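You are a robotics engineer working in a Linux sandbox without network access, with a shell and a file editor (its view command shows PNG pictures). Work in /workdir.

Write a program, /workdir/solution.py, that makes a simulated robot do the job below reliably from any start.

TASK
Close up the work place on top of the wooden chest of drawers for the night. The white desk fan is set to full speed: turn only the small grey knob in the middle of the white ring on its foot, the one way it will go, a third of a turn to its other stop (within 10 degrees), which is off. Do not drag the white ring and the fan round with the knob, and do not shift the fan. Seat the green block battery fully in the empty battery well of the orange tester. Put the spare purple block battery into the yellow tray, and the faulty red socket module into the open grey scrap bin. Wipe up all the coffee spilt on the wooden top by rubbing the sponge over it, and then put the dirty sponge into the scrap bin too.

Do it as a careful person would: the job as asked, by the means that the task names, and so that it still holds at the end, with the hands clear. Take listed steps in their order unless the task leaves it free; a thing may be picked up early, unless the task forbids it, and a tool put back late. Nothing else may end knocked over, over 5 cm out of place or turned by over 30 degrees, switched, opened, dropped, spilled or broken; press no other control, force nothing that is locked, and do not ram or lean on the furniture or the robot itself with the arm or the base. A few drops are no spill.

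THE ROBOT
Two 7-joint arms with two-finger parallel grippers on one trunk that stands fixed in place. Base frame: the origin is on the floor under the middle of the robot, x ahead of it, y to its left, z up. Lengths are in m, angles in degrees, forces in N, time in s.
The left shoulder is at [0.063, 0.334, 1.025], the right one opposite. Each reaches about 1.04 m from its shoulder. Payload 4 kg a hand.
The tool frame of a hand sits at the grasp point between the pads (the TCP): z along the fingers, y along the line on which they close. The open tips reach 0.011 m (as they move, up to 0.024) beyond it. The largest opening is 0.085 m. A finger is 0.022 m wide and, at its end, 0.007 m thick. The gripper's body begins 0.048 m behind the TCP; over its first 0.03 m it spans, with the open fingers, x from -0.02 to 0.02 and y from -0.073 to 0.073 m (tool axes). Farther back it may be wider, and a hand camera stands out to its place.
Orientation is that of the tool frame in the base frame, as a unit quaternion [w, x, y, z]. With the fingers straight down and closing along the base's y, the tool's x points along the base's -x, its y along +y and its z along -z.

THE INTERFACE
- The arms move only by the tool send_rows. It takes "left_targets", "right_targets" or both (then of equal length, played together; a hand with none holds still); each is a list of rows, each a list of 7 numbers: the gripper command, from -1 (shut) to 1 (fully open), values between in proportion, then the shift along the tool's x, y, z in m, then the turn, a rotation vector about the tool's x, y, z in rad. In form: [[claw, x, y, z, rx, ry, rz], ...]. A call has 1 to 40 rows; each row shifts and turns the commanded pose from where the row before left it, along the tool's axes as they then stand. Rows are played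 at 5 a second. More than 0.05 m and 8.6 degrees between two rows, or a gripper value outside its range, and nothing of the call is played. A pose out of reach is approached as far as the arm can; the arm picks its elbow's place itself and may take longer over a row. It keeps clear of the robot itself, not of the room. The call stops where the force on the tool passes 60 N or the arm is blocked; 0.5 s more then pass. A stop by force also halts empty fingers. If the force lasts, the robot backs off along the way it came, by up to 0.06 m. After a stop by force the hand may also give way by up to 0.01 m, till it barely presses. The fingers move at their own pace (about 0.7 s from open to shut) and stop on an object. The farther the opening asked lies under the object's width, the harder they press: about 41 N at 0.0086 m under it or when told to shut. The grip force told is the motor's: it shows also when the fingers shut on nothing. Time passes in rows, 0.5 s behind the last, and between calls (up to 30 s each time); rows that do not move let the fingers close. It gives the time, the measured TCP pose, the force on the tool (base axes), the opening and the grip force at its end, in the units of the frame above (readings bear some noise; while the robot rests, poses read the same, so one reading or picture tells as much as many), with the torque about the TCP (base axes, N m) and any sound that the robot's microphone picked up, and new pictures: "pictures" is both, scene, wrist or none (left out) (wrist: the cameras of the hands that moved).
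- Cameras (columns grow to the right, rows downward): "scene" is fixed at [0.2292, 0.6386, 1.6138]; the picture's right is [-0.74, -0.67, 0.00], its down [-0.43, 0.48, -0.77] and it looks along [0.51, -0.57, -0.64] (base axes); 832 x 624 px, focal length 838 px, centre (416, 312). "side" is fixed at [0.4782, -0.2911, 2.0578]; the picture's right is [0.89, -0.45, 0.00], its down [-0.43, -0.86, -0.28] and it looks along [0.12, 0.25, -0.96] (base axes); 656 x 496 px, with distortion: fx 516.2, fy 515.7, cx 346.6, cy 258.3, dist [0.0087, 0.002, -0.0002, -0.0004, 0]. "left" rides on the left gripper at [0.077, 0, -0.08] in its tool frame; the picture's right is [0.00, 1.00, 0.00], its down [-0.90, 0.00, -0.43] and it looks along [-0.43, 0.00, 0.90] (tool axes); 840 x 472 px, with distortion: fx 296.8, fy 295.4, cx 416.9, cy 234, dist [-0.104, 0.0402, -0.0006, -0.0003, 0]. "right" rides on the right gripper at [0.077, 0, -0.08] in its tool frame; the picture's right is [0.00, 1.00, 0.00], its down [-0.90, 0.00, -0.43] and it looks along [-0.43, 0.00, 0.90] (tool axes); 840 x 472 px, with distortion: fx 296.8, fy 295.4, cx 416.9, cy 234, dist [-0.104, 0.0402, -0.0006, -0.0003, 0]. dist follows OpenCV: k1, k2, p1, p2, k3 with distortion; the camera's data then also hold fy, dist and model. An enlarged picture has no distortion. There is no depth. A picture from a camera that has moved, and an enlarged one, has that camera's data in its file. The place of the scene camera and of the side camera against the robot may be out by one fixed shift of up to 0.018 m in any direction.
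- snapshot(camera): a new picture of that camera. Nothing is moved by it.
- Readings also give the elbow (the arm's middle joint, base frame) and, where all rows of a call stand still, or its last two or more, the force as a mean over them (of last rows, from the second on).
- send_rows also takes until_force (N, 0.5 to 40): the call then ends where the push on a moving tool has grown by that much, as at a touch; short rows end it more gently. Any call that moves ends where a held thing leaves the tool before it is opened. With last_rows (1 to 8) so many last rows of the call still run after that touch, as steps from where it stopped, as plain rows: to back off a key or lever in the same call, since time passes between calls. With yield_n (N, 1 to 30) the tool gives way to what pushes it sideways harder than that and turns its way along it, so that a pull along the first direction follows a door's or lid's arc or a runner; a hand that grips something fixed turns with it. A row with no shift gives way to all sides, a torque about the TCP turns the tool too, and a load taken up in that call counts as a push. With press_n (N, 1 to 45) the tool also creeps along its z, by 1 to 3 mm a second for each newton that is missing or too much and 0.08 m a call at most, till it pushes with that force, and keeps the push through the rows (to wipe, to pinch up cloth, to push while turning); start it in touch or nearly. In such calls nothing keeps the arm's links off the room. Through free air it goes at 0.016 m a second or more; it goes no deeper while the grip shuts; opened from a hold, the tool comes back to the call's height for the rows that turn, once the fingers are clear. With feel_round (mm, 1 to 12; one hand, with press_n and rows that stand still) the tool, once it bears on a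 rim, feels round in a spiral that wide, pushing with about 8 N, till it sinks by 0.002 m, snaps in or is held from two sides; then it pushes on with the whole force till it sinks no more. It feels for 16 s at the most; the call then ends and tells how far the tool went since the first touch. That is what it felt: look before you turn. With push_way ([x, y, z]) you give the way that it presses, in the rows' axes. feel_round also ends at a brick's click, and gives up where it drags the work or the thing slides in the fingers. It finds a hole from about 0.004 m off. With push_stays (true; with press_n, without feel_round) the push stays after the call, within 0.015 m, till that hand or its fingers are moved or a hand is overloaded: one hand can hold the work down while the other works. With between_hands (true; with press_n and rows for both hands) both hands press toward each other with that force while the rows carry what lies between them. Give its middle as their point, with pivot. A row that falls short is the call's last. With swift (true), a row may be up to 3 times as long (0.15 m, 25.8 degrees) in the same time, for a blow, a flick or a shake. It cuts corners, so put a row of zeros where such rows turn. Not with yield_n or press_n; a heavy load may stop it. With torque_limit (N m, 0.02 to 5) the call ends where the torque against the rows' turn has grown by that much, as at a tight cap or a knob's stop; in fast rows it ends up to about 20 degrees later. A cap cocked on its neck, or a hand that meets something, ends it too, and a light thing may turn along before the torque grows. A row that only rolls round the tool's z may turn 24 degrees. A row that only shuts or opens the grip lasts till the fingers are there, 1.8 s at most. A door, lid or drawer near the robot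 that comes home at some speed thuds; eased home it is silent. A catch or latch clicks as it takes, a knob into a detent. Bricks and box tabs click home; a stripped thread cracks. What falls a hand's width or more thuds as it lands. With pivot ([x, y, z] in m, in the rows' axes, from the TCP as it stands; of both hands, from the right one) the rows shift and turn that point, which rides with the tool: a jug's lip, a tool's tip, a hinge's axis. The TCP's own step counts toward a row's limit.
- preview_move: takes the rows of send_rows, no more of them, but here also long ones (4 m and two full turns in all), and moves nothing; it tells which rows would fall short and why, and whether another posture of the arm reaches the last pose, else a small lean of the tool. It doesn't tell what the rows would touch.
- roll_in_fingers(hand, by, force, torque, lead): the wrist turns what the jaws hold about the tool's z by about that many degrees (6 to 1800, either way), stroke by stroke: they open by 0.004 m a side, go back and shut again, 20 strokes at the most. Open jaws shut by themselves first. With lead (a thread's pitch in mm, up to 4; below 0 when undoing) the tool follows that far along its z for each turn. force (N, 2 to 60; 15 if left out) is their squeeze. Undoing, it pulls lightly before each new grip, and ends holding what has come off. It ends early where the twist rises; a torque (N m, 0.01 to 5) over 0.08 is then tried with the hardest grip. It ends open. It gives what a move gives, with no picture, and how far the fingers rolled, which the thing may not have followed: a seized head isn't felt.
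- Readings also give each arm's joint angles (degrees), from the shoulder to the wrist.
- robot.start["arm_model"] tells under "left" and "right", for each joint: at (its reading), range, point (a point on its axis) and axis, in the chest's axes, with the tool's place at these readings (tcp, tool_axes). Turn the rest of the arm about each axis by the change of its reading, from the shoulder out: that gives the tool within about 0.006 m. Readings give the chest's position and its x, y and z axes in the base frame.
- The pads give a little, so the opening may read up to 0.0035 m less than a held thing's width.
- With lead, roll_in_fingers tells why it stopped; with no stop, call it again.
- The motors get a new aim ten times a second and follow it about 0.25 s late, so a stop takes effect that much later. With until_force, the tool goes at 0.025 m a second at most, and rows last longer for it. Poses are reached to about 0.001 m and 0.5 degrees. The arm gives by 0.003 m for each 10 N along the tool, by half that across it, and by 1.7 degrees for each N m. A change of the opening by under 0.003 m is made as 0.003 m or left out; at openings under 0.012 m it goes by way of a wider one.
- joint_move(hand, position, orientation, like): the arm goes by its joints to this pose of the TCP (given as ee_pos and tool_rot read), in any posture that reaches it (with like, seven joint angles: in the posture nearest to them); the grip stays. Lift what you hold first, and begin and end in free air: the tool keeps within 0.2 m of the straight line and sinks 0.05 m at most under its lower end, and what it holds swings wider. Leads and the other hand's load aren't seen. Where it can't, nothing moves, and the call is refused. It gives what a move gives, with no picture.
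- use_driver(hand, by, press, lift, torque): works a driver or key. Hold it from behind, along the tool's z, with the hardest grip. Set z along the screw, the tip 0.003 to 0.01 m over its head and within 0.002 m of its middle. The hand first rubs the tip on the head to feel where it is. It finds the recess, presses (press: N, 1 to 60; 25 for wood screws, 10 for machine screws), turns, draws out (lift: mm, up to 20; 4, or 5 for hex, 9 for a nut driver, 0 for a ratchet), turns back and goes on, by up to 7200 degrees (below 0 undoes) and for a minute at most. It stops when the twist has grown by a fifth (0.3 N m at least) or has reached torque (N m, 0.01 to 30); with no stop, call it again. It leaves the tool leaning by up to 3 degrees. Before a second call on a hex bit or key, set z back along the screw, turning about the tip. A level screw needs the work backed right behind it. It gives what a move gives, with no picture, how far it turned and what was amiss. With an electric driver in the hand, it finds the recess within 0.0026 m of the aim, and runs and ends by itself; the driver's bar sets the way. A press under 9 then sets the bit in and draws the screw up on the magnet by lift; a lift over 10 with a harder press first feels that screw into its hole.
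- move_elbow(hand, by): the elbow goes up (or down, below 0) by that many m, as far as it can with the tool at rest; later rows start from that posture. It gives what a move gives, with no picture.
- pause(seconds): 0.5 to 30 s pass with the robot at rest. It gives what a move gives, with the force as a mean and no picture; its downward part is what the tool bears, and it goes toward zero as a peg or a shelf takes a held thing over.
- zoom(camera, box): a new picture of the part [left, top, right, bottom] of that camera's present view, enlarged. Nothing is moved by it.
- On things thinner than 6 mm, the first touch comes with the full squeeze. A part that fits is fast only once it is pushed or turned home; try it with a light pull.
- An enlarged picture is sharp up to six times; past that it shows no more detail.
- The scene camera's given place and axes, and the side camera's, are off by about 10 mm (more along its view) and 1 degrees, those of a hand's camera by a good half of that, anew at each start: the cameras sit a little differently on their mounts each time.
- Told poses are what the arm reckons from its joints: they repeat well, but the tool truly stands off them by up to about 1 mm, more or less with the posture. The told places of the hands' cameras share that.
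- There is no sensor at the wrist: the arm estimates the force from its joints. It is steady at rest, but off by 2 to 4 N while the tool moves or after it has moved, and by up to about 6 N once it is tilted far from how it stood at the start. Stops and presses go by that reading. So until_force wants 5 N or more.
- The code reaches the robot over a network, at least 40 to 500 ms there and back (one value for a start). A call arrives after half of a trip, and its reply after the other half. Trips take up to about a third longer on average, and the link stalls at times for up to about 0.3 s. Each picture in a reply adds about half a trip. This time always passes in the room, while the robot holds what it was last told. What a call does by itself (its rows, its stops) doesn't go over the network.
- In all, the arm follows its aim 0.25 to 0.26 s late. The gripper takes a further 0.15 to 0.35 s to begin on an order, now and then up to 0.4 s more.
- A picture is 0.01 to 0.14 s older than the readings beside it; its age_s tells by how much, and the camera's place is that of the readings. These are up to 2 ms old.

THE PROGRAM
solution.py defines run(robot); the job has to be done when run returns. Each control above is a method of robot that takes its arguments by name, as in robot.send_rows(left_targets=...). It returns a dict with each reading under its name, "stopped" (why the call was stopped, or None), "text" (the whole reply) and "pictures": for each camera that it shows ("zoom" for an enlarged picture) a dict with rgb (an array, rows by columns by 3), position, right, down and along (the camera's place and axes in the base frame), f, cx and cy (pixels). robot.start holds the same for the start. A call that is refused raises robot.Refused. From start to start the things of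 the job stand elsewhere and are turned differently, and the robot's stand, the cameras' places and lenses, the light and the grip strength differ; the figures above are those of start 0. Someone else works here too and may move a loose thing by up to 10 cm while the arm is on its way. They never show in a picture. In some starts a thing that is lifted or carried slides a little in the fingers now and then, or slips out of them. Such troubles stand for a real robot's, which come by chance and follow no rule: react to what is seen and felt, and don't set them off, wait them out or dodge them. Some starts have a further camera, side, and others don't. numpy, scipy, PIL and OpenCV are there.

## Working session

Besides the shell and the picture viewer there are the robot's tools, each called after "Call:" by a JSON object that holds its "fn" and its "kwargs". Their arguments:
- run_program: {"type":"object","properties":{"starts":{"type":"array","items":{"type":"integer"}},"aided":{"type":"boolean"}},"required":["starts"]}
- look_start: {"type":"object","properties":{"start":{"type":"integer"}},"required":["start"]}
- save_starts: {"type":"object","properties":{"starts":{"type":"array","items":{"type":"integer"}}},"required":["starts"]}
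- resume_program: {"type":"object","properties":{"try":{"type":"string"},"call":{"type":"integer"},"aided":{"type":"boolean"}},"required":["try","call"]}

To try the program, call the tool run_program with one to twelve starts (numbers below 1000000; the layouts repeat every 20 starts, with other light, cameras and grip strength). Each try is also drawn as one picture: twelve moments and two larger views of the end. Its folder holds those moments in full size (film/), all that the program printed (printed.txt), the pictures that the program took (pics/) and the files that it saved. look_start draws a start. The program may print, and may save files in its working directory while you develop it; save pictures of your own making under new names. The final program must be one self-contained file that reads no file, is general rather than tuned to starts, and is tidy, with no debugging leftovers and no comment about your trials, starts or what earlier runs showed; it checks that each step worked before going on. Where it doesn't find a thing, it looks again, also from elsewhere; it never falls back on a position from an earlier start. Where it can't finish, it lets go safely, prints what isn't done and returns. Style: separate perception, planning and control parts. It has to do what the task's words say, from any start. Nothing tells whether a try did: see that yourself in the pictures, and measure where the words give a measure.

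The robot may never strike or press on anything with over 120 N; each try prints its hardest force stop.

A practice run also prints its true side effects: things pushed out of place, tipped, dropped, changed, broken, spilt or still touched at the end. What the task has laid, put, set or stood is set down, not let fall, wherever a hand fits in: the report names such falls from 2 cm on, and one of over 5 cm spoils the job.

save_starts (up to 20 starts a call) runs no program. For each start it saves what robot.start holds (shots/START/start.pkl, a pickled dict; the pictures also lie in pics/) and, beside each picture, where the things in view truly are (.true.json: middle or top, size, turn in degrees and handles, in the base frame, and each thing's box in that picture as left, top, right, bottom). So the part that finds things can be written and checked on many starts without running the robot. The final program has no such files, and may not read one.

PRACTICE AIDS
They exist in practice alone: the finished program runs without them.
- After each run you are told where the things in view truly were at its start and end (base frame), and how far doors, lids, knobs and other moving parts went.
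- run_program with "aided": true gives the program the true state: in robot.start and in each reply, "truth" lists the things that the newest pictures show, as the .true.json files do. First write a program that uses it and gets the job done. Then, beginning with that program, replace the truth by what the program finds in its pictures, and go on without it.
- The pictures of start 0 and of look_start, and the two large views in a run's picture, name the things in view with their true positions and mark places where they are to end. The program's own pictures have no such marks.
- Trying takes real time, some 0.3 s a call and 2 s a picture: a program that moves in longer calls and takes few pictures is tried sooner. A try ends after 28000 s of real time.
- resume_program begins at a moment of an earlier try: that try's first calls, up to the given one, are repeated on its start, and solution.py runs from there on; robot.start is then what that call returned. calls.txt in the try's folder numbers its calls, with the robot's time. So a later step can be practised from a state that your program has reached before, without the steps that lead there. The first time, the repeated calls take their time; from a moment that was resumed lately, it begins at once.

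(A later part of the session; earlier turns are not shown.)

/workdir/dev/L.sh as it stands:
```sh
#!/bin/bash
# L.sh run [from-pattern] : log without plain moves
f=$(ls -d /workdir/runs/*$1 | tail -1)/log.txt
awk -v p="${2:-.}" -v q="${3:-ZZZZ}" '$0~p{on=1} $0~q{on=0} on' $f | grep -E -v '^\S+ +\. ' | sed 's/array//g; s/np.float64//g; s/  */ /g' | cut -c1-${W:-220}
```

```bash
cd /workdir; W=170 dev/L.sh 146 'seat the' 'put the purple' | head -70; echo; W=170 dev/L.sh 141 'seat the' 'put the purple' | grep -E 'probe|well|release|held|zoomed' | head -20
```

```text
[115|50] ===== seat the green battery in the tester
[115|50] plan green battery OntoTable right w26 p0 sk0 L0 c23 f0 at [ 0.649 -0.326 0.874]
[118|53] relocate green battery 0.7 (([ 0.2, -1.6, 0. ]), ([0. , 0. , 2.6]))
[118|53] seen green battery ('err', ([-0.2, -0.2, 2.2]), 1.0, 'tilt', 0)
[120|55] relocate green battery 0.6 (([-0.8, -1.8, 0. ]), ([0. , 0. , 2.8]))
[120|55] seen green battery ('err', ([-0.2, -0.3, 2.2]), 1.1, 'tilt', 0)
[123|57] relocate green battery 0.5 (([-0.1, -1.3, 0. ]), ([ 0., 0., -1.]))
[123|57] seen green battery ('err', ([ 0. , -0.7, 2.2]), -0.4, 'tilt', 0)
[139|68] release True (([0.1, 0.5, 1.6]), ([-0.1, 0.1, 0.1])) fall 0 {'centre': [0.649, -0.326, 0.849], 'yaw': 60.0, 'tilt': 0, 'foot_top_z': [0.84, 0.857]}
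[142|71] after {'centre': [0.649, -0.326, 0.848], 'yaw': 60.0, 'tilt': 0, 'foot_top_z': [0.84, 0.857]}
[142|71] plan green battery IntoWell right w26 p7 sk0 L7 c5 f0 at [ 0.729 -0.116 0.905]
[150|73] relocate green battery 1.0 (([-0.2, -0.2, 0. ]), ([ 0. , -0. , -0.1]))
[150|73] seen green battery ('err', ([-0.4, 0.2, 2.9]), 0.4, 'tilt', 0)
[152|75] relocate green battery 1.0 (([0.5, 0.5, 0. ]), ([ 0. , -0. , -0.5]))
[152|75] seen green battery ('err', ([-0.5, 0. , 2.9]), 0.4, 'tilt', 0)
[155|77] relocate green battery 1.0 (([0.4, 0.6, 0. ]), ([-0. , 0. , -0.4]))
[155|77] seen green battery ('err', ([-0.8, -0.2, 2.9]), 0.0, 'tilt', 0)
[169|85] relocate tester inf (([0., 0., 0.]), ([0., 0., 0.]))
[169|85] seen tester False
[172|87] search tester 1 ('err', ([ 0.4, -0.2, -1.8]), 0.1, 'tilt', 0)
[177|91] search tester 2 ('err', ([-0. , -0.7, -1.8]), -0.1, 'tilt', 0)
[180|94] find_held [ 0.2 0.3 -0.2] 0.98 0.98
[180|94] held (([-0.7, 0.3, 2.9]), 'tilt', 0, 0)
[180|94] plan on OntoTable right w26 p7 sk0 L7 c23 f0 at [ 0.651 -0.323 0.875]
[194|99] release True (([ 0.7, -0.3, 1.4]), ([-0.2, 0. , 0.1])) fall 0 {'centre': [0.65, -0.326, 0.849], 'yaw': 60.0, 'tilt': 0, 'foot_top_z': [0.84, 0.857]}
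[197|102] after {'centre': [0.65, -0.326, 0.848], 'yaw': 60.0, 'tilt': 0, 'foot_top_z': [0.84, 0.857]}
[197|102] plan green battery IntoWell right w26 p7 sk0 L7 c5 f0 at [ 0.729 -0.116 0.905]
[198|104] relocate green battery 1.0 (([0.5, 1.1, 0. ]), ([-0. , 0. , -0.4]))
[198|104] seen green battery ('err', ([-0.3, 0.4, 2.2]), 0.3, 'tilt', 0)
[200|106] relocate green battery 0.9 (([0.7, 0.4, 0. ]), ([-0. , 0. , -0.7]))
[200|106] seen green battery ('err', ([-0.1, 0.3, 2.2]), 0.3, 'tilt', 0)
[203|108] relocate green battery 0.8 (([0.2, 0.6, 0. ]), ([-0. , 0. , -0.3]))
[203|108] seen green battery ('err', ([-0.8, -0.2, 2.2]), -1.1, 'tilt', 0)
[215|115] relocate tester inf (([0., 0., 0.]), ([0., 0., 0.]))
[215|115] seen tester False
[218|117] search tester 1 ('err', ([ 0.5, -0.4, -1.8]), 0.1, 'tilt', 0)
[223|121] search tester 2 ('err', ([ 0.1, -0.8, -1.8]), 0.0, 'tilt', 0)
[227|124] find_held [ 0.8 -2.7 0.8] 0.36 0.96
[227|124] held (([-2. , -0.3, 3.9]), 'tilt', 4, 3)
[236|130] well [0. 0. 0.] (([ 1.8, -0.5, 4.2]), ([ 0. , -0.1, 0.1]))
[242|136] well [1.8 0. 0. ] (([-2. , 0.5, 4.7]), ([ 0.3, -0.3, -0. ]))
[249|142] well [0. 1.8 0. ] (([ 1.4, -2.1, 4.1]), ([-0.2, -0.4, -0.5]))
[256|148] well [-1.8 0. 0. ] (([2.4, 0.2, 3.6]), ([0. , 0.2, 0.1]))
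[260|152] well [-0. -1.8 0. ] (([0.5, 1.6, 3.8]), ([ 0.3, -0.3, -0. ]))
[267|158] well [3. 0. 0.] (([-2.1, -0.6, 3.9]), ([0. , 0.1, 0.1]))
[275|165] well [1.5 2.5981 0. ] (([-1.6, -2.7, 3.7]), ([0.3, 0.2, 0.1]))
[281|171] well [-1.5 2.5981 0. ] (([ 1.9, -2.8, 2.9]), ([ 0.4, -0.1, 0.1]))
[282|173] release True (([ 1.5, -2.9, 3. ]), ([ 0.4, -0.3, 0.1])) fall 0 {'centre': [0.73, -0.118, 0.878], 'yaw': -180.0, 'tilt': 12, 'foot_top_z': [0.865, 0.891]}
[285|176] after {'centre': [0.728, -0.118, 0.875], 'yaw': 180.0, 'tilt': 19, 'foot_top_z': [0.859, 0.891]}
[299|184] probe [-8. 9.4344] {'centre': [0.728, -0.118, 0.875], 'yaw': 180.0, 'tilt': 19, 'foot_top_z': [0.859, 0.891]}
[319|197] probe [-8. 8.9344] {'centre': [0.726, -0.118, 0.876], 'yaw': 180.0, 'tilt': 21, 'foot_top_z': [0.859, 0.892]}
[339|210] probe [-8. 8.9344] {'centre': [0.724, -0.118, 0.876], 'yaw': 180.0, 'tilt': 21, 'foot_top_z': [0.859, 0.893]}
[359|223] probe [-8. 8.6344] {'centre': [0.722, -0.118, 0.876], 'yaw': 179.0, 'tilt': 23, 'foot_top_z': [0.859, 0.894]}
[363|226] search green battery 1 ('err', ([ 9.1, -9.7, -25.8]), 3.1, 'tilt', 23)
[366|228] search green battery 2 ('err', ([ 2.5, -0.2, -5.8]), -1.8, 'tilt', 23)
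[366|228] plan green battery NONE
[366|228] TROUBLE no way was found to take the green battery
[370|231] search green battery 1 ('err', ([ 9. , -9.5, -25.8]), 3.5, 'tilt', 23)
[374|235] search green battery 2 ('err', ([ 2.2, -0. , -5.8]), -1.2, 'tilt', 23)
[388|243] probe [-8. 8.7344] {'centre': [0.722, -0.118, 0.876], 'yaw': 179.0, 'tilt': 23, 'foot_top_z': [0.859, 0.894]}
[408|258] probe [-8. 8.7344] {'centre': [0.72, -0.118, 0.877], 'yaw': 179.0, 'tilt': 24, 'foot_top_z': [0.859, 0.894]}
[428|272] probe [-8. 8.1344] {'centre': [0.718, -0.118, 0.877], 'yaw': 179.0, 'tilt': 26, 'foot_top_z': [0.859, 0.896]}
[447|286] probe [-8. 8.5344] {'centre': [0.718, -0.118, 0.877], 'yaw': 179.0, 'tilt': 27, 'foot_top_z': [0.859, 0.896]}
[451|289] search green battery 1 ('err', ([ 1.7, -0.4, -6.8]), -0.0, 'tilt', 27)
[455|291] search green battery 2 False
[458|293] search green battery 3 ('err', ([-61.6, 501.5, -22.3]), 16.4, 'tilt', 27)
[458|293] plan green battery NONE
[458|293] TROUBLE no way was found to take the green battery
[462|295] search green battery 1 ('err', ([-0.1, -0.4, 8.2]), -0.1, 'tilt', 27)
[465|297] search green battery 2 ('err', ([-75.8, 528.3, -22.3]), -24.5, 'tilt', 27)

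[183|117] release True (([-0. , -0.1, 0.4]), ([0. , 0.1, 0.3])) fall 0 {'centre': [0.632, -0.27, 0.849], 'yaw': 60.0, 'tilt': 1, 'foot_top_z': [0.84, 0.858]}
[217|141] find_held [ 0.6 0.6 -0.8] 0.94 0.95
[217|141] held (([-1.5, 1.4, 2.6]), 'tilt', 0, 0)
[224|147] well [0. 0. 0.] (([ 0. , 0.1, -0.8]), ([ 0.2, -0.1, -0.4]))
[224|149] release True (([-0.5, 0.2, -1.1]), ([ 0.2, -0.3, -0.4])) fall 0 {'centre': [0.68, -0.164, 0.876], 'yaw': 179.0, 'tilt': 0, 'foot_top_z': [0.867, 0.884]}
[240|161] probe [-8. -8.] {'centre': [0.68, -0.164, 0.868], 'yaw': -180.0, 'tilt': 0, 'foot_top_z': [0.86, 0.877]}
[266|182] probe [-8. -1.7606] {'centre': [0.68, -0.164, 0.868], 'yaw': -180.0, 'tilt': 0, 'foot_top_z': [0.86, 0.877]}
[282|194] probe [-8. -1.6606] {'centre': [0.68, -0.164, 0.868], 'yaw': -180.0, 'tilt': 0, 'foot_top_z': [0.86, 0.877]}
[298|206] probe [-8. -8.] {'centre': [0.68, -0.164, 0.868], 'yaw': -180.0, 'tilt': 0, 'foot_top_z': [0.86, 0.877]}
[322|224] probe [-8. -8.] {'centre': [0.681, -0.164, 0.868], 'yaw': -180.0, 'tilt': 0, 'foot_top_z': [0.86, 0.877]}
```

```bash
cd /workdir; for s in 143 154 152 147; do echo == $s; W=170 dev/L.sh $s 'seat the' 'put the purple' | grep -E 'probe|well|release|held|zoomed|SLIP' | head -9; done; for s in 146 141 143 154 152 147; do echo == $s; W=190 dev/L.sh $s 'put the red' | grep -E 'plan|release|after|SLIP|bin|MISS|NOTI|TROU|coffee l'; done
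```

```text
== 143
[140|69] find_held [ 0.2 0.3 -0.2] 0.81 0.82
[140|69] held (([-0.2, 0.6, 0.2]), 'tilt', 0, 0)
[149|75] well [0. 0. 0.] (([-0.4, 0. , -0.5]), ([ 0.2, -0.2, 0.1]))
[150|77] release True (([-0.9, 0.4, -0.1]), ([ 0.2, -0.3, 0.1])) fall 0 {'centre': [0.68, -0.115, 0.877], 'yaw': -180.0, 'tilt': 1, 'foot_top_z': [0.868, 0.885]}
[167|88] probe [-0.8187 -0.8187] {'centre': [0.68, -0.115, 0.868], 'yaw': 180.0, 'tilt': 0, 'foot_top_z': [0.86, 0.877]}
== 154
[126|74] find_held [ 0.2 0.3 -0.2] 0.95 0.95
[126|74] held (([-0.7, 0.2, -0.3]), 'tilt', 1, 1)
[133|79] well [0. 0. 0.] (([-0.8, 0.2, -0.2]), ([ 0. , 0.3, -0.2]))
[134|81] release True (([-0.9, 0.2, -0.1]), ([ 0. , 0.2, -0.4])) fall 0 {'centre': [0.73, -0.115, 0.877], 'yaw': 180.0, 'tilt': 0, 'foot_top_z': [0.869, 0.886]}
[148|92] probe [-8. -8.] {'centre': [0.73, -0.115, 0.868], 'yaw': 179.0, 'tilt': 0, 'foot_top_z': [0.86, 0.877]}
[173|110] probe [-8. -8.] {'centre': [0.73, -0.115, 0.868], 'yaw': 179.0, 'tilt': 0, 'foot_top_z': [0.86, 0.877]}
[200|130] probe [-8. -0.1385] {'centre': [0.73, -0.115, 0.868], 'yaw': 179.0, 'tilt': 0, 'foot_top_z': [0.86, 0.877]}
[217|142] probe [-0.1385 -0.2385] {'centre': [0.73, -0.115, 0.868], 'yaw': 179.0, 'tilt': 0, 'foot_top_z': [0.86, 0.877]}
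== 152
[122|70] release True (([-0.5, -0.3, 0.2]), ([-0.2, 0.1, 0.3])) fall 0 {'centre': [0.597, -0.376, 0.849], 'yaw': 60.0, 'tilt': 0, 'foot_top_z': [0.84, 0.857]}
[156|94] find_held [ 0.2 0.3 -0.2] 0.96 0.97
[156|94] held (([-0.7, 0.1, 2.1]), 'tilt', 0, 0)
[161|97] well [0. 0. 0.] (([ 0.1, 0.6, -0.7]), ([-0. , -0. , 0.2]))
[162|99] release True (([-1.3, 0.5, 0.3]), ([ 0.1, -0. , 0.2])) fall 0 {'centre': [0.68, -0.165, 0.877], 'yaw': -180.0, 'tilt': 0, 'foot_top_z': [0.869, 0.886]}
[176|110] probe [-8. -8.] {'centre': [0.68, -0.165, 0.868], 'yaw': -180.0, 'tilt': 0, 'foot_top_z': [0.86, 0.877]}
[200|129] probe [-8. -8.] {'centre': [0.68, -0.165, 0.868], 'yaw': -180.0, 'tilt': 0, 'foot_top_z': [0.86, 0.877]}
[227|150] probe [-8. -8.] {'centre': [0.68, -0.165, 0.868], 'yaw': -180.0, 'tilt': 0, 'foot_top_z': [0.86, 0.877]}
== 147
[136|66] release True (([0.1, 0.2, 0.7]), ([-0. , 0. , -0.2])) fall 0 {'centre': [0.598, 0.058, 0.848], 'yaw': 120.0, 'tilt': 0, 'foot_top_z': [0.84, 0.857]}
[170|89] find_held [0. 0. 0.] 0.93 0.93
[170|89] held (([ 1.4, -1. , -0.6]), 'tilt', 0, 0)
[179|95] well [0. 0. 0.] (([-0.2, 0.8, -0.4]), ([ 0.1, 0.1, -0.1]))
[180|97] release True (([-1.6, 0.4, -0.4]), ([ 0.1, -0. , -0.1])) fall 0 {'centre': [0.681, -0.115, 0.877], 'yaw': -180.0, 'tilt': 0, 'foot_top_z': [0.869, 0.886]}
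[197|108] probe [0.1942 0.0942] {'centre': [0.681, -0.116, 0.868], 'yaw': 179.0, 'tilt': 0, 'foot_top_z': [0.86, 0.877]}
== 146
[511|329] ===== put the red module into the scrap bin
[511|329] plan red module OntoTable right w45 p15 sk0 L15 c33 f0 at [0.68 0.025 0.874]
[536|344] release True (([ 0.2, -0.3, 1.2]), ([0. , 0.2, 0.4])) fall 0 {'centre': [0.685, 0.024, 0.85], 'yaw': 80.0, 'tilt': 3, 'foot_top_z': [0.84, 0.86]}
[539|347] after {'centre': [0.684, 0.024, 0.849], 'yaw': 80.0, 'tilt': 0, 'foot_top_z': [0.84, 0.859]}
[539|347] plan red module IntoBin left w22 p15 sk0 L15 c4 f2 at [0.72 0.48 0.877]
[563|362] SLIP red module {'centre': [0.684, 0.037, 0.849], 'yaw': 64.0, 'tilt': 0, 'foot_top_z': [0.84, 0.859]}
[570|368] plan red module IntoBin left w22 p0 sk0 L0 c7 f2 at [0.694 0.437 0.875]
[595|379] relocate scrap bin inf (([0., 0., 0.]), ([0., 0., 0.]))
[595|379] seen scrap bin False
[598|381] search scrap bin 1 False
[602|383] search scrap bin 2 ('err', ([ 1.4, -1.2, 2.2]), -0.3, 'tilt', 0)
[606|386] search scrap bin 3 ('err', ([ 0.9, -1.5, 2.2]), -0.4, 'tilt', 0)
[611|389] search scrap bin 4 ('err', ([0.7, 0.7, 2.2]), -0.1, 'tilt', 0)
[611|389] plan on IntoBin left w22 p0 sk0 L42 c77 f44 at [0.965 0.158 0.925]
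[614|391] relocate scrap bin 2.0 (([-2.8, -3.4, 0. ]), ([ 0., 0., -1.]))
[614|391] seen scrap bin ('err', ([-0.5, 0.7, 2.2]), -0.2, 'tilt', 0)
[626|395] release True (([-1.1, -0. , 3.1]), ([ 0.3, 0.2, -0.1])) fall 44 {'centre': [0.978, 0.154, 0.913], 'yaw': -2.0, 'tilt': 42, 'foot_top_z': [0.89, 0.936]}
[631|398] after {'centre': [0.988, 0.147, 0.853], 'yaw': 7.0, 'tilt': 0, 'foot_top_z': [0.844, 0.863]}
[631|399] in bin red module 1.13
[631|399] plan sponge ForWiping left w60 p12 sk0 L12 c6 f0 at [0.655 0.093 0.875]
[694|428] coffee left []
[694|428] ===== put the sponge into the scrap bin
[694|428] plan on OntoTable left w60 p12 sk0 L12 c138 f0 at [0.646 0.162 0.873]
[703|433] release True (([ 0. , -0.8, 2.7]), ([ 0.2, -0.1, -0.1])) fall 0 {'centre': [0.649, 0.164, 0.856], 'top_z': 0.872}
[707|436] after {'centre': [0.648, 0.163, 0.856], 'top_z': 0.872}
[707|436] plan sponge IntoBin left w60 p75 sk0 L41 c91 f43 at [0.931 0.203 0.969]
[731|450] relocate scrap bin 3.3 (([2.9, 0.5, 0. ]), ([ 0. , 0. , -0.5]))
[731|450] seen scrap bin ('err', ([-0.1, 1.5, 2.2]), -0.3, 'tilt', 0)
[740|453] release True (([ 1.1, 0.8, -0.9]), ([0.1, 0.3, 0. ])) fall 43 {'centre': [0.968, 0.19, 0.917], 'top_z': 0.962}
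[745|456] after {'centre': [0.943, 0.239, 0.876], 'top_z': 0.909}
[745|457] in bin sponge 2.29
== 141
[353|250] ===== put the red module into the scrap bin
[353|250] plan red module IntoBin left w22 p15 sk0 L40 c10 f2 at [0.929 0.08 0.885]
[377|267] relocate scrap bin 1.7 (([-1.7, 2.5, 0. ]), ([0. , 0. , 0.1]))
[377|267] seen scrap bin ('err', ([10.8, 3.5, 2.6]), -0.8, 'tilt', 0)
[390|271] release True (([-1. , 0.3, 0.1]), ([-0. , 0.2, 0.3])) fall 4 {'centre': [0.942, 0.105, 0.868], 'yaw': 146.0, 'tilt': 30, 'foot_top_z': [0.849, 0.888]}
[394|274] after {'centre': [0.948, 0.108, 0.853], 'yaw': 146.0, 'tilt': 0, 'foot_top_z': [0.844, 0.863]}
[394|275] in bin red module 1.75
[394|275] plan sponge ForWiping left w60 p24 sk0 L24 c7 f0 at [0.633 0.025 0.876]
[442|303] coffee left []
[442|303] ===== put the sponge into the scrap bin
[442|303] plan on OntoTable left w60 p24 sk0 L24 c34 f0 at [0.597 0.18 0.876]
[451|309] release True (([ 0.2, -0.9, 3. ]), ([ 0.2, -0.2, -0.1])) fall 0 {'centre': [0.598, 0.187, 0.856], 'top_z': 0.872}
[455|312] after {'centre': [0.598, 0.185, 0.856], 'top_z': 0.872}
[455|312] plan sponge IntoBin left w60 p60 sk0 L35 c15 f2 at [0.895 0.093 0.916]
[471|323] relocate scrap bin 7.0 (([-11.6, -13.3, 0. ]), ([0. , 0. , 1.2]))
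[471|323] seen scrap bin False
[475|325] search scrap bin 1 ('err', ([23.3, 32.8, 2.6]), 89.4, 'tilt', 0)
[478|327] search scrap bin 2 ('err', ([ 0.8, -0.6, 2.6]), 0.2, 'tilt', 0)
[493|331] release True (([ 0.6, -0.2, 0.5]), ([ 0. , -0.1, -0.2])) fall 2 {'centre': [0.907, 0.085, 0.897], 'top_z': 0.948}
[497|334] after {'centre': [0.848, 0.083, 0.876], 'top_z': 0.909}
[497|335] in bin sponge 1.6
== 143
[194|108] ===== put the red module into the scrap bin
[194|108] plan red module OntoTable right w45 p15 sk0 L15 c70 f0 at [ 0.633 -0.219 0.873]
[220|123] release True (([-0.5, -0.1, 0.7]), ([-0.3, 0.3, 0. ])) fall 0 {'centre': [0.633, -0.225, 0.85], 'yaw': -180.0, 'tilt': 0, 'foot_top_z': [0.841, 0.86]}
[223|126] after {'centre': [0.633, -0.225, 0.849], 'yaw': -180.0, 'tilt': 0, 'foot_top_z': [0.84, 0.859]}
[223|126] plan red module IntoBin left w22 p30 sk0 L35 c53 f27 at [0.923 0.149 0.919]
[254|140] relocate scrap bin 2.5 (([-2.7, -3.6, 0. ]), ([ 0., 0., -1.]))
[254|140] seen scrap bin ('err', ([0.6, 0.7, 1. ]), -0.2, 'tilt', 0)
[264|143] release True (([-0.8, 0.2, 1. ]), ([0. , 0.3, 0.2])) fall 27 {'centre': [0.935, 0.147, 0.897], 'yaw': 13.0, 'tilt': 64, 'foot_top_z': [0.872, 0.923]}
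[269|146] after {'centre': [0.96, 0.132, 0.853], 'yaw': -28.0, 'tilt': 0, 'foot_top_z': [0.844, 0.863]}
[269|147] in bin red module 1.56
[269|147] plan sponge ForWiping left w60 p0 sk0 L0 c6 f0 at [0.611 0.085 0.872]
[326|176] coffee left []
[326|176] ===== put the sponge into the scrap bin
[326|176] plan on OntoTable left w60 p0 sk0 L0 c62 f0 at [0.633 0.232 0.872]
[338|181] release True (([-0.3, -0.5, 3.5]), ([-0.1, -0.1, 0. ])) fall 0 {'centre': [0.632, 0.233, 0.856], 'top_z': 0.872}
[342|184] after {'centre': [0.632, 0.233, 0.856], 'top_z': 0.872}
[342|184] plan sponge IntoBin left w60 p60 sk0 L34 c69 f32 at [0.888 0.139 0.947]
[369|196] relocate scrap bin 2.4 (([ 2.2, -1.8, 0. ]), ([ 0., 0., -0.]))
[369|196] seen scrap bin ('err', ([0.4, 0.9, 1. ]), -0.4, 'tilt', 0)
[378|199] release True (([0.3, 0.6, 0.9]), ([-0.2, -0.3, -0.2])) fall 32 {'centre': [0.927, 0.119, 0.909], 'top_z': 0.949}
[383|202] after {'centre': [0.901, 0.125, 0.869], 'top_z': 0.895}
[383|203] in bin sponge 3.08
== 154
[245|163] ===== put the red module into the scrap bin
[245|163] plan red module IntoBin left w22 p30 sk0 L39 c61 f33 at [0.957 0.278 0.917]
[267|175] relocate scrap bin 2.0 (([0.8, 2.7, 0. ]), ([0. , 0. , 0.1]))
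[267|175] seen scrap bin ('err', ([-0.7, -2.1, 0.5]), -0.4, 'tilt', 0)
[276|178] release True (([-0.1, -1.2, 4.3]), ([-0.1, 0.2, -0.4])) fall 33 {'centre': [0.973, 0.276, 0.908], 'yaw': -18.0, 'tilt': 68, 'foot_top_z': [0.883, 0.933]}
[281|181] after {'centre': [0.969, 0.29, 0.866], 'yaw': -177.0, 'tilt': 90, 'foot_top_z': [0.844, 0.889]}
[281|182] in bin red module 1.36
[281|182] plan sponge ForWiping left w60 p12 sk0 L12 c6 f0 at [0.66 0.09 0.873]
[330|211] coffee left []
[330|211] ===== put the sponge into the scrap bin
[330|211] plan on OntoTable left w60 p12 sk0 L12 c49 f0 at [0.646 0.092 0.871]
[338|217] release True (([-0.6, -0.6, 2.7]), ([0.1, 0.1, 0.2])) fall 0 {'centre': [0.649, 0.094, 0.856], 'top_z': 0.872}
[342|220] after {'centre': [0.648, 0.093, 0.856], 'top_z': 0.872}
[342|220] plan sponge IntoBin left w60 p88 sk0 L36 c31 f2 at [0.943 0.307 0.94 ]
[348|223] MISSED sponge 0.0739
[356|230] plan sponge IntoBin left w60 p88 sk0 L36 c31 f2 at [0.943 0.307 0.94 ]
[374|242] relocate scrap bin 2.2 (([4.2, 2.7, 0. ]), ([0. , 0. , 0.2]))
[374|242] seen scrap bin ('err', ([ 0.1, -2.3, 0.5]), 0.0, 'tilt', 0)
[386|246] release True (([-1.9, 0.6, 2.8]), ([ 0.2, -0.1, 0.2])) fall 2 {'centre': [0.964, 0.314, 0.893], 'top_z': 0.94}
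[390|249] after {'centre': [0.942, 0.314, 0.86], 'top_z': 0.876}
[390|250] in bin sponge 2.31
== 152
[257|176] ===== put the red module into the scrap bin
[257|176] plan red module OntoTable right w22 p15 sk0 L15 c64 f0 at [ 0.733 -0.027 0.876]
[277|192] release True (([ 0.9, -0.5, 0.7]), ([-0. , 0.1, 0.3])) fall 0 {'centre': [0.739, -0.027, 0.85], 'yaw': 1.0, 'tilt': 0, 'foot_top_z': [0.84, 0.859]}
[280|195] after {'centre': [0.739, -0.027, 0.849], 'yaw': 0.0, 'tilt': 0, 'foot_top_z': [0.84, 0.859]}
[280|195] plan red module IntoBin left w22 p30 sk0 L39 c47 f25 at [0.943 0.153 0.924]
[302|208] relocate scrap bin 3.2 (([-0.6, 0.8, 0. ]), ([0. , 0. , 0.9]))
[302|208] seen scrap bin ('err', ([-0. , -9.6, 2.1]), 0.5, 'tilt', 0)
[312|211] release True (([ 0.7, 1. , -1.2]), ([-0.1, 0.2, -0. ])) fall 23 {'centre': [0.956, 0.143, 0.89], 'yaw': -158.0, 'tilt': 69, 'foot_top_z': [0.865, 0.916]}
[316|214] after {'centre': [0.91, 0.146, 0.855], 'yaw': 12.0, 'tilt': 90, 'foot_top_z': [0.844, 0.866]}
[316|215] in bin red module 0.0
[320|218] in bin red module 1.22
[320|218] plan sponge ForWiping left w60 p0 sk0 L0 c6 f0 at [0.611 0.036 0.873]
[370|245] coffee left []
[370|245] ===== put the sponge into the scrap bin
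[370|245] plan on OntoTable left w60 p0 sk0 L0 c46 f0 at [0.598 0.148 0.873]
[382|252] release True (([0.8, 0.1, 2.6]), ([ 0.2, -0.3, -0. ])) fall 0 {'centre': [0.6, 0.149, 0.856], 'top_z': 0.872}
[385|255] after {'centre': [0.599, 0.149, 0.856], 'top_z': 0.872}
[385|255] plan sponge IntoBin left w60 p75 sk0 L33 c28 f2 at [0.906 0.149 0.934]
[410|268] relocate scrap bin 1.5 (([-1.2, 8.1, 0. ]), ([ 0. , 0. , -0.7]))
[410|268] seen scrap bin ('err', ([ 0.6, -1.2, 2.1]), 0.5, 'tilt', 0)
[419|271] SLIP sponge {'centre': [0.929, 0.179, 0.923], 'top_z': 0.972}
[420|273] in bin sponge 0.43
== 147
[226|130] ===== put the red module into the scrap bin
[226|130] plan red module OntoTable right w22 p0 sk0 L0 c48 f0 at [0.598 0.021 0.872]
[255|146] release True (([-0.2, 0.5, 0.1]), ([-0.3, -0.1, -0.1])) fall 0 {'centre': [0.597, 0.02, 0.85], 'yaw': -100.0, 'tilt': 1, 'foot_top_z': [0.84, 0.86]}
[258|149] after {'centre': [0.597, 0.02, 0.849], 'yaw': -100.0, 'tilt': 0, 'foot_top_z': [0.84, 0.859]}
[258|149] plan red module IntoBin left w22 p45 sk0 L37 c27 f14 at [0.921 0.173 0.91 ]
[271|155] MISSED red module 0.0416
[281|163] plan red module IntoBin left w22 p30 sk0 L36 c29 f14 at [0.922 0.17 0.911]
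[300|175] relocate scrap bin 1.8 (([-3.5, -0.7, 0. ]), ([ 0. , 0. , -0.6]))
[300|175] seen scrap bin ('err', ([1.2, 0. , 0.3]), 0.1, 'tilt', 0)
[310|178] release True (([-0.5, -0.6, 1.3]), ([-0.2, 0. , -0.2])) fall 14 {'centre': [0.931, 0.168, 0.883], 'yaw': -162.0, 'tilt': 66, 'foot_top_z': [0.858, 0.908]}
[315|181] after {'centre': [0.946, 0.165, 0.853], 'yaw': -163.0, 'tilt': 0, 'foot_top_z': [0.844, 0.863]}
[315|182] in bin red module 0.36
[315|182] plan sponge ForWiping left w60 p12 sk0 L12 c10 f0 at [0.726 0.15 0.873]
[323|184] NOTICED green battery (([-119.1, 549.2, -20. ]), ([ 0. , 0. , 114.9])) ('err', ([-118.3, 548. , -19.7]), -64.2, 'tilt', 0)
[323|184] MISSED sponge 0.0736
[324|186] plan sponge ForWiping left w60 p12 sk0 L12 c10 f0 at [0.726 0.15 0.873]
[377|214] coffee left []
[377|214] ===== put the sponge into the scrap bin
[377|214] plan on OntoTable left w60 p12 sk0 L12 c40 f0 at [0.669 0.269 0.874]
[393|220] release True (([ 0.3, -0.4, 3.1]), ([ 0.1, -0.3, -0.2])) fall 0 {'centre': [0.668, 0.263, 0.856], 'top_z': 0.872}
[397|223] after {'centre': [0.668, 0.264, 0.856], 'top_z': 0.872}
[397|223] plan sponge IntoBin left w60 p60 sk0 L33 c21 f3 at [0.919 0.174 0.909]
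[429|239] relocate scrap bin 2.3 (([-1.5, 0.2, 0. ]), ([0., 0., 1.]))
[429|239] seen scrap bin ('err', ([ 1.2, -0.2, 0.3]), -0.0, 'tilt', 0)
[444|245] release True (([-0.4, 0.9, 5.3]), ([ 0.2, -0.3, 0.4])) fall 3 {'centre': [0.93, 0.174, 0.899], 'top_z': 0.948}
[450|248] after {'centre': [0.878, 0.185, 0.882], 'top_z': 0.92}
[450|249] in bin sponge 0.81
```

```bash
cd /workdir; ls runs/013_start152 runs/013_start152/film | head -30; for s in 121 122 123 124 126; do echo == $s; W=200 dev/L.sh $s scrap_module | grep -E '^\S+ (plan|release|after)' | tail -6; done; grep -E '^\[(41[0-9]|420)\|' runs/013_start152/log.txt | cut -c1-330; grep -E '^\[(5[456][0-9])\|' runs/013_start146/log.txt | grep -E ' \. |SLIP' | cut -c1-330
```

```text
runs/013_start152:
calls.txt
film
film.png
log.pkl
log.txt
pics
printed.txt
solution.py

runs/013_start152/film:
00_0s.png
01_30s.png
02_50s.png
03_79s.png
04_107s.png
05_133s.png
06_165s.png
07_195s.png
08_244s.png
09_303s.png
10_355s.png
11_425s.png
== 121
[266|137] release False (([-1.6, -0. , 0.3]), ([-0.2, 0.2, 0.2])) true {'centre': [0.934, 0.081, 0.86], 'yaw': 131.0, 'tilt': 23, 'foot_top_z': [0.847, 0.874]}
[272|141] after {'centre': [0.936, 0.083, 0.853], 'yaw': 131.0, 'tilt': 0, 'foot_top_z': [0.844, 0.863]}
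[272|141] plan sponge ForWiping left w60 p24 sk0 L24 c10 f0 at [0.634 0.022 0.875]
[349|181] plan on IntoBin left w60 p24 sk0 L36 c44 f47 at [0.902 0.093 0.922]
[368|185] release False (([-0.4, 1. , -1.1]), ([-0.1, -0.1, 0.1])) true {'centre': [0.918, 0.089, 0.901], 'top_z': 0.945}
[373|189] after {'centre': [0.917, 0.088, 0.88], 'top_z': 0.911}
== 122
[319|152] plan sponge IntoBin left w60 p60 sk0 L40 c42 f38 at [0.937 0.145 0.945]
[332|157] plan sponge IntoBin left w60 p60 sk0 L40 c42 f38 at [0.937 0.145 0.945]
[340|164] plan sponge IntoBin left w60 p60 sk0 L40 c42 f38 at [0.937 0.145 0.945]
[349|172] plan sponge IntoBin left w60 p60 sk0 L40 c42 f38 at [0.937 0.145 0.945]
[357|179] plan sponge IntoBin left w60 p60 sk0 L40 c42 f38 at [0.937 0.145 0.945]
[365|186] plan sponge IntoBin left w60 p60 sk0 L40 c42 f38 at [0.937 0.145 0.945]
== 123
[252|141] plan sponge IntoBin left w60 p60 sk0 L38 c56 f48 at [0.93 0.118 0.938]
[266|148] plan sponge IntoBin left w60 p60 sk0 L38 c56 f48 at [0.93 0.118 0.938]
[277|155] plan sponge IntoBin left w60 p60 sk0 L38 c56 f48 at [0.93 0.118 0.938]
[288|162] plan sponge IntoBin left w60 p60 sk0 L38 c56 f48 at [0.93 0.118 0.938]
[300|170] plan sponge IntoBin left w60 p60 sk0 L38 c56 f48 at [0.93 0.118 0.938]
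[312|179] plan sponge IntoBin left w60 p60 sk0 L38 c56 f48 at [0.93 0.118 0.938]
== 124
[162|85] release False (([ 0.4, 0.5, -1. ]), ([ 0.3, -0.1, -0.1])) true {'centre': [0.924, 0.142, 0.858], 'yaw': -153.0, 'tilt': 19, 'foot_top_z': [0.846, 0.871]}
[167|89] after {'centre': [0.926, 0.138, 0.853], 'yaw': -152.0, 'tilt': 0, 'foot_top_z': [0.844, 0.863]}
[167|89] plan sponge ForWiping left w60 p12 sk0 L12 c9 f0 at [0.677 0.103 0.874]
[281|154] plan on IntoBin left w60 p12 sk0 L26 c23 f31 at [0.872 0.143 0.906]
[294|158] release False (([-0.2, -0. , -0.3]), ([-0.1, 0.3, 0.2])) true {'centre': [0.881, 0.14, 0.882], 'top_z': 0.923}
[299|162] after {'centre': [0.887, 0.148, 0.871], 'top_z': 0.898}
== 126
[269|172] plan sponge IntoBin left w60 p60 sk0 L46 c83 f74 at [0.964 0.173 0.945]
[283|179] plan sponge IntoBin left w60 p60 sk0 L46 c83 f74 at [0.964 0.173 0.945]
[292|186] plan sponge IntoBin left w60 p60 sk0 L46 c83 f74 at [0.964 0.173 0.945]
[301|193] plan sponge IntoBin left w60 p60 sk0 L46 c83 f74 at [0.964 0.173 0.945]
[309|201] plan sponge IntoBin left w60 p60 sk0 L46 c84 f74 at [0.964 0.173 0.945]
[318|210] plan sponge IntoBin left w60 p60 sk0 L46 c83 f74 at [0.964 0.173 0.945]
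[410|267]    . move l 0 [0.8074 0.1731 1.0902] [  2  44 -24  46  20  60 -17] [-0.7, -1.1, -1.6] 0.0437 2.5 
[410|268]    relocate scrap bin 1.5 (array([-1.2,  8.1,  0. ]), array([ 0. ,  0. , -0.7]))
[410|268] seen scrap bin ('err', array([ 0.6, -1.2,  2.1]), 0.5, 'tilt', 0)
[412|269]    . send l 5 [0.8289 0.2062 1.0796] [  0  45 -20  44  14  58 -35] [-0.4, -1.6, -1.6] 0.0437 1.8 
[419|270]    . send l 32 [0.8965 0.1879 0.9766] [  4  60 -18  32  15  55 -34] [-0.5, -1.0, 0.1] 0.0437 1.1 
[419|271] SLIP sponge {'centre': [0.929, 0.179, 0.923], 'top_z': 0.972}
[420|272]    . send l 1 [0.8965 0.1881 0.9764] [  4  60 -18  32  15  55 -34] [-0.7, -0.9, 0.1] 0.0708 0.0 
[420|273]    in bin sponge 0.43
[545|348]    . send r 14 [ 0.4922 -0.401   1.1103] [ 3 17 19 75 -6 89 15] [-2.8, -0.8, 1.6] 0.0562 0.1 
[546|349]    . send r 1 [ 0.4907 -0.4006  1.1101] [ 4 17 19 75 -5 89 14] [-0.7, -1.3, 2.7] 0.0562 0.1 
[550|350]    . send l 17 [0.6859 0.0448 0.9396] [ 12  60 -21  33   3  86  77] [-0.7, 0.0, 2.5] 0.0421 0.0 
[551|351]    . send l 1 [0.6874 0.0476 0.9409] [ 13  60 -21  31   3  87  77] [-1.1, 0.4, 1.6] 0.0421 0.0 
[552|352]    . send l 1 [0.6876 0.0455 0.9405] [ 13  60 -21  32   3  86  76] [0.0, 0.8, 1.8] 0.0421 0.0 
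[554|354]    . send l 2 [0.6856 0.0353 0.9018] [ 13  61 -20  37   3  80  76] [-0.1, 1.4, 1.7] 0.0421 0.1 
[557|356]    . send l 8 [0.6849 0.0271 0.8722] [ 13  62 -20  39   4  76  76] [-0.1, 0.8, 2.4] 0.0421 0.0 
[559|358]    . send l 1 [0.6851 0.0271 0.8727] [ 13  62 -20  39   4  76  76] [-0.1, 0.6, 2.4] 0.0218 26.9 
[560|359]    . send l 3 [0.6849 0.0272 0.8846] [ 14  62 -20  38   4  78  76] [-0.4, 0.7, 1.2] 0.0218 28.2 
[562|360]    . send l 3 [0.686  0.0358 0.9129] [ 13  61 -21  36   3  82  76] [0.2, 1.2, 1.5] 0.0133 0.0 STOP stopped in row 3 (left hand): the held thing left the tool; the commanded pose is now the measured one
[563|361]    . send l 1 [0.686  0.0358 0.913 ] [ 13  60 -21  36   3  82  76] [0.1, 1.3, 1.8] 0.0133 0.2 
[563|362] SLIP red module {'centre': [0.684, 0.037, 0.849], 'yaw': 64.0, 'tilt': 0, 'foot_top_z': [0.84, 0.859]}
[565|363]    . send l 1 [0.686  0.0358 0.9129] [ 13  61 -21  36   3  82  76] [0.3, 1.2, 1.8] 0.0331 0.1 
[566|364]    . send l 1 [0.6866 0.0394 0.9264] [ 13  60 -21  34   3  84  76] [1.2, 0.2, 0.9] 0.0331 0.0 
[568|365]    . send l 6 [0.7133 0.097  1.0764] [ 13  42 -16  44  10  75  71] [-0.2, 1.1, 1.7] 0.0331 0.0 
```

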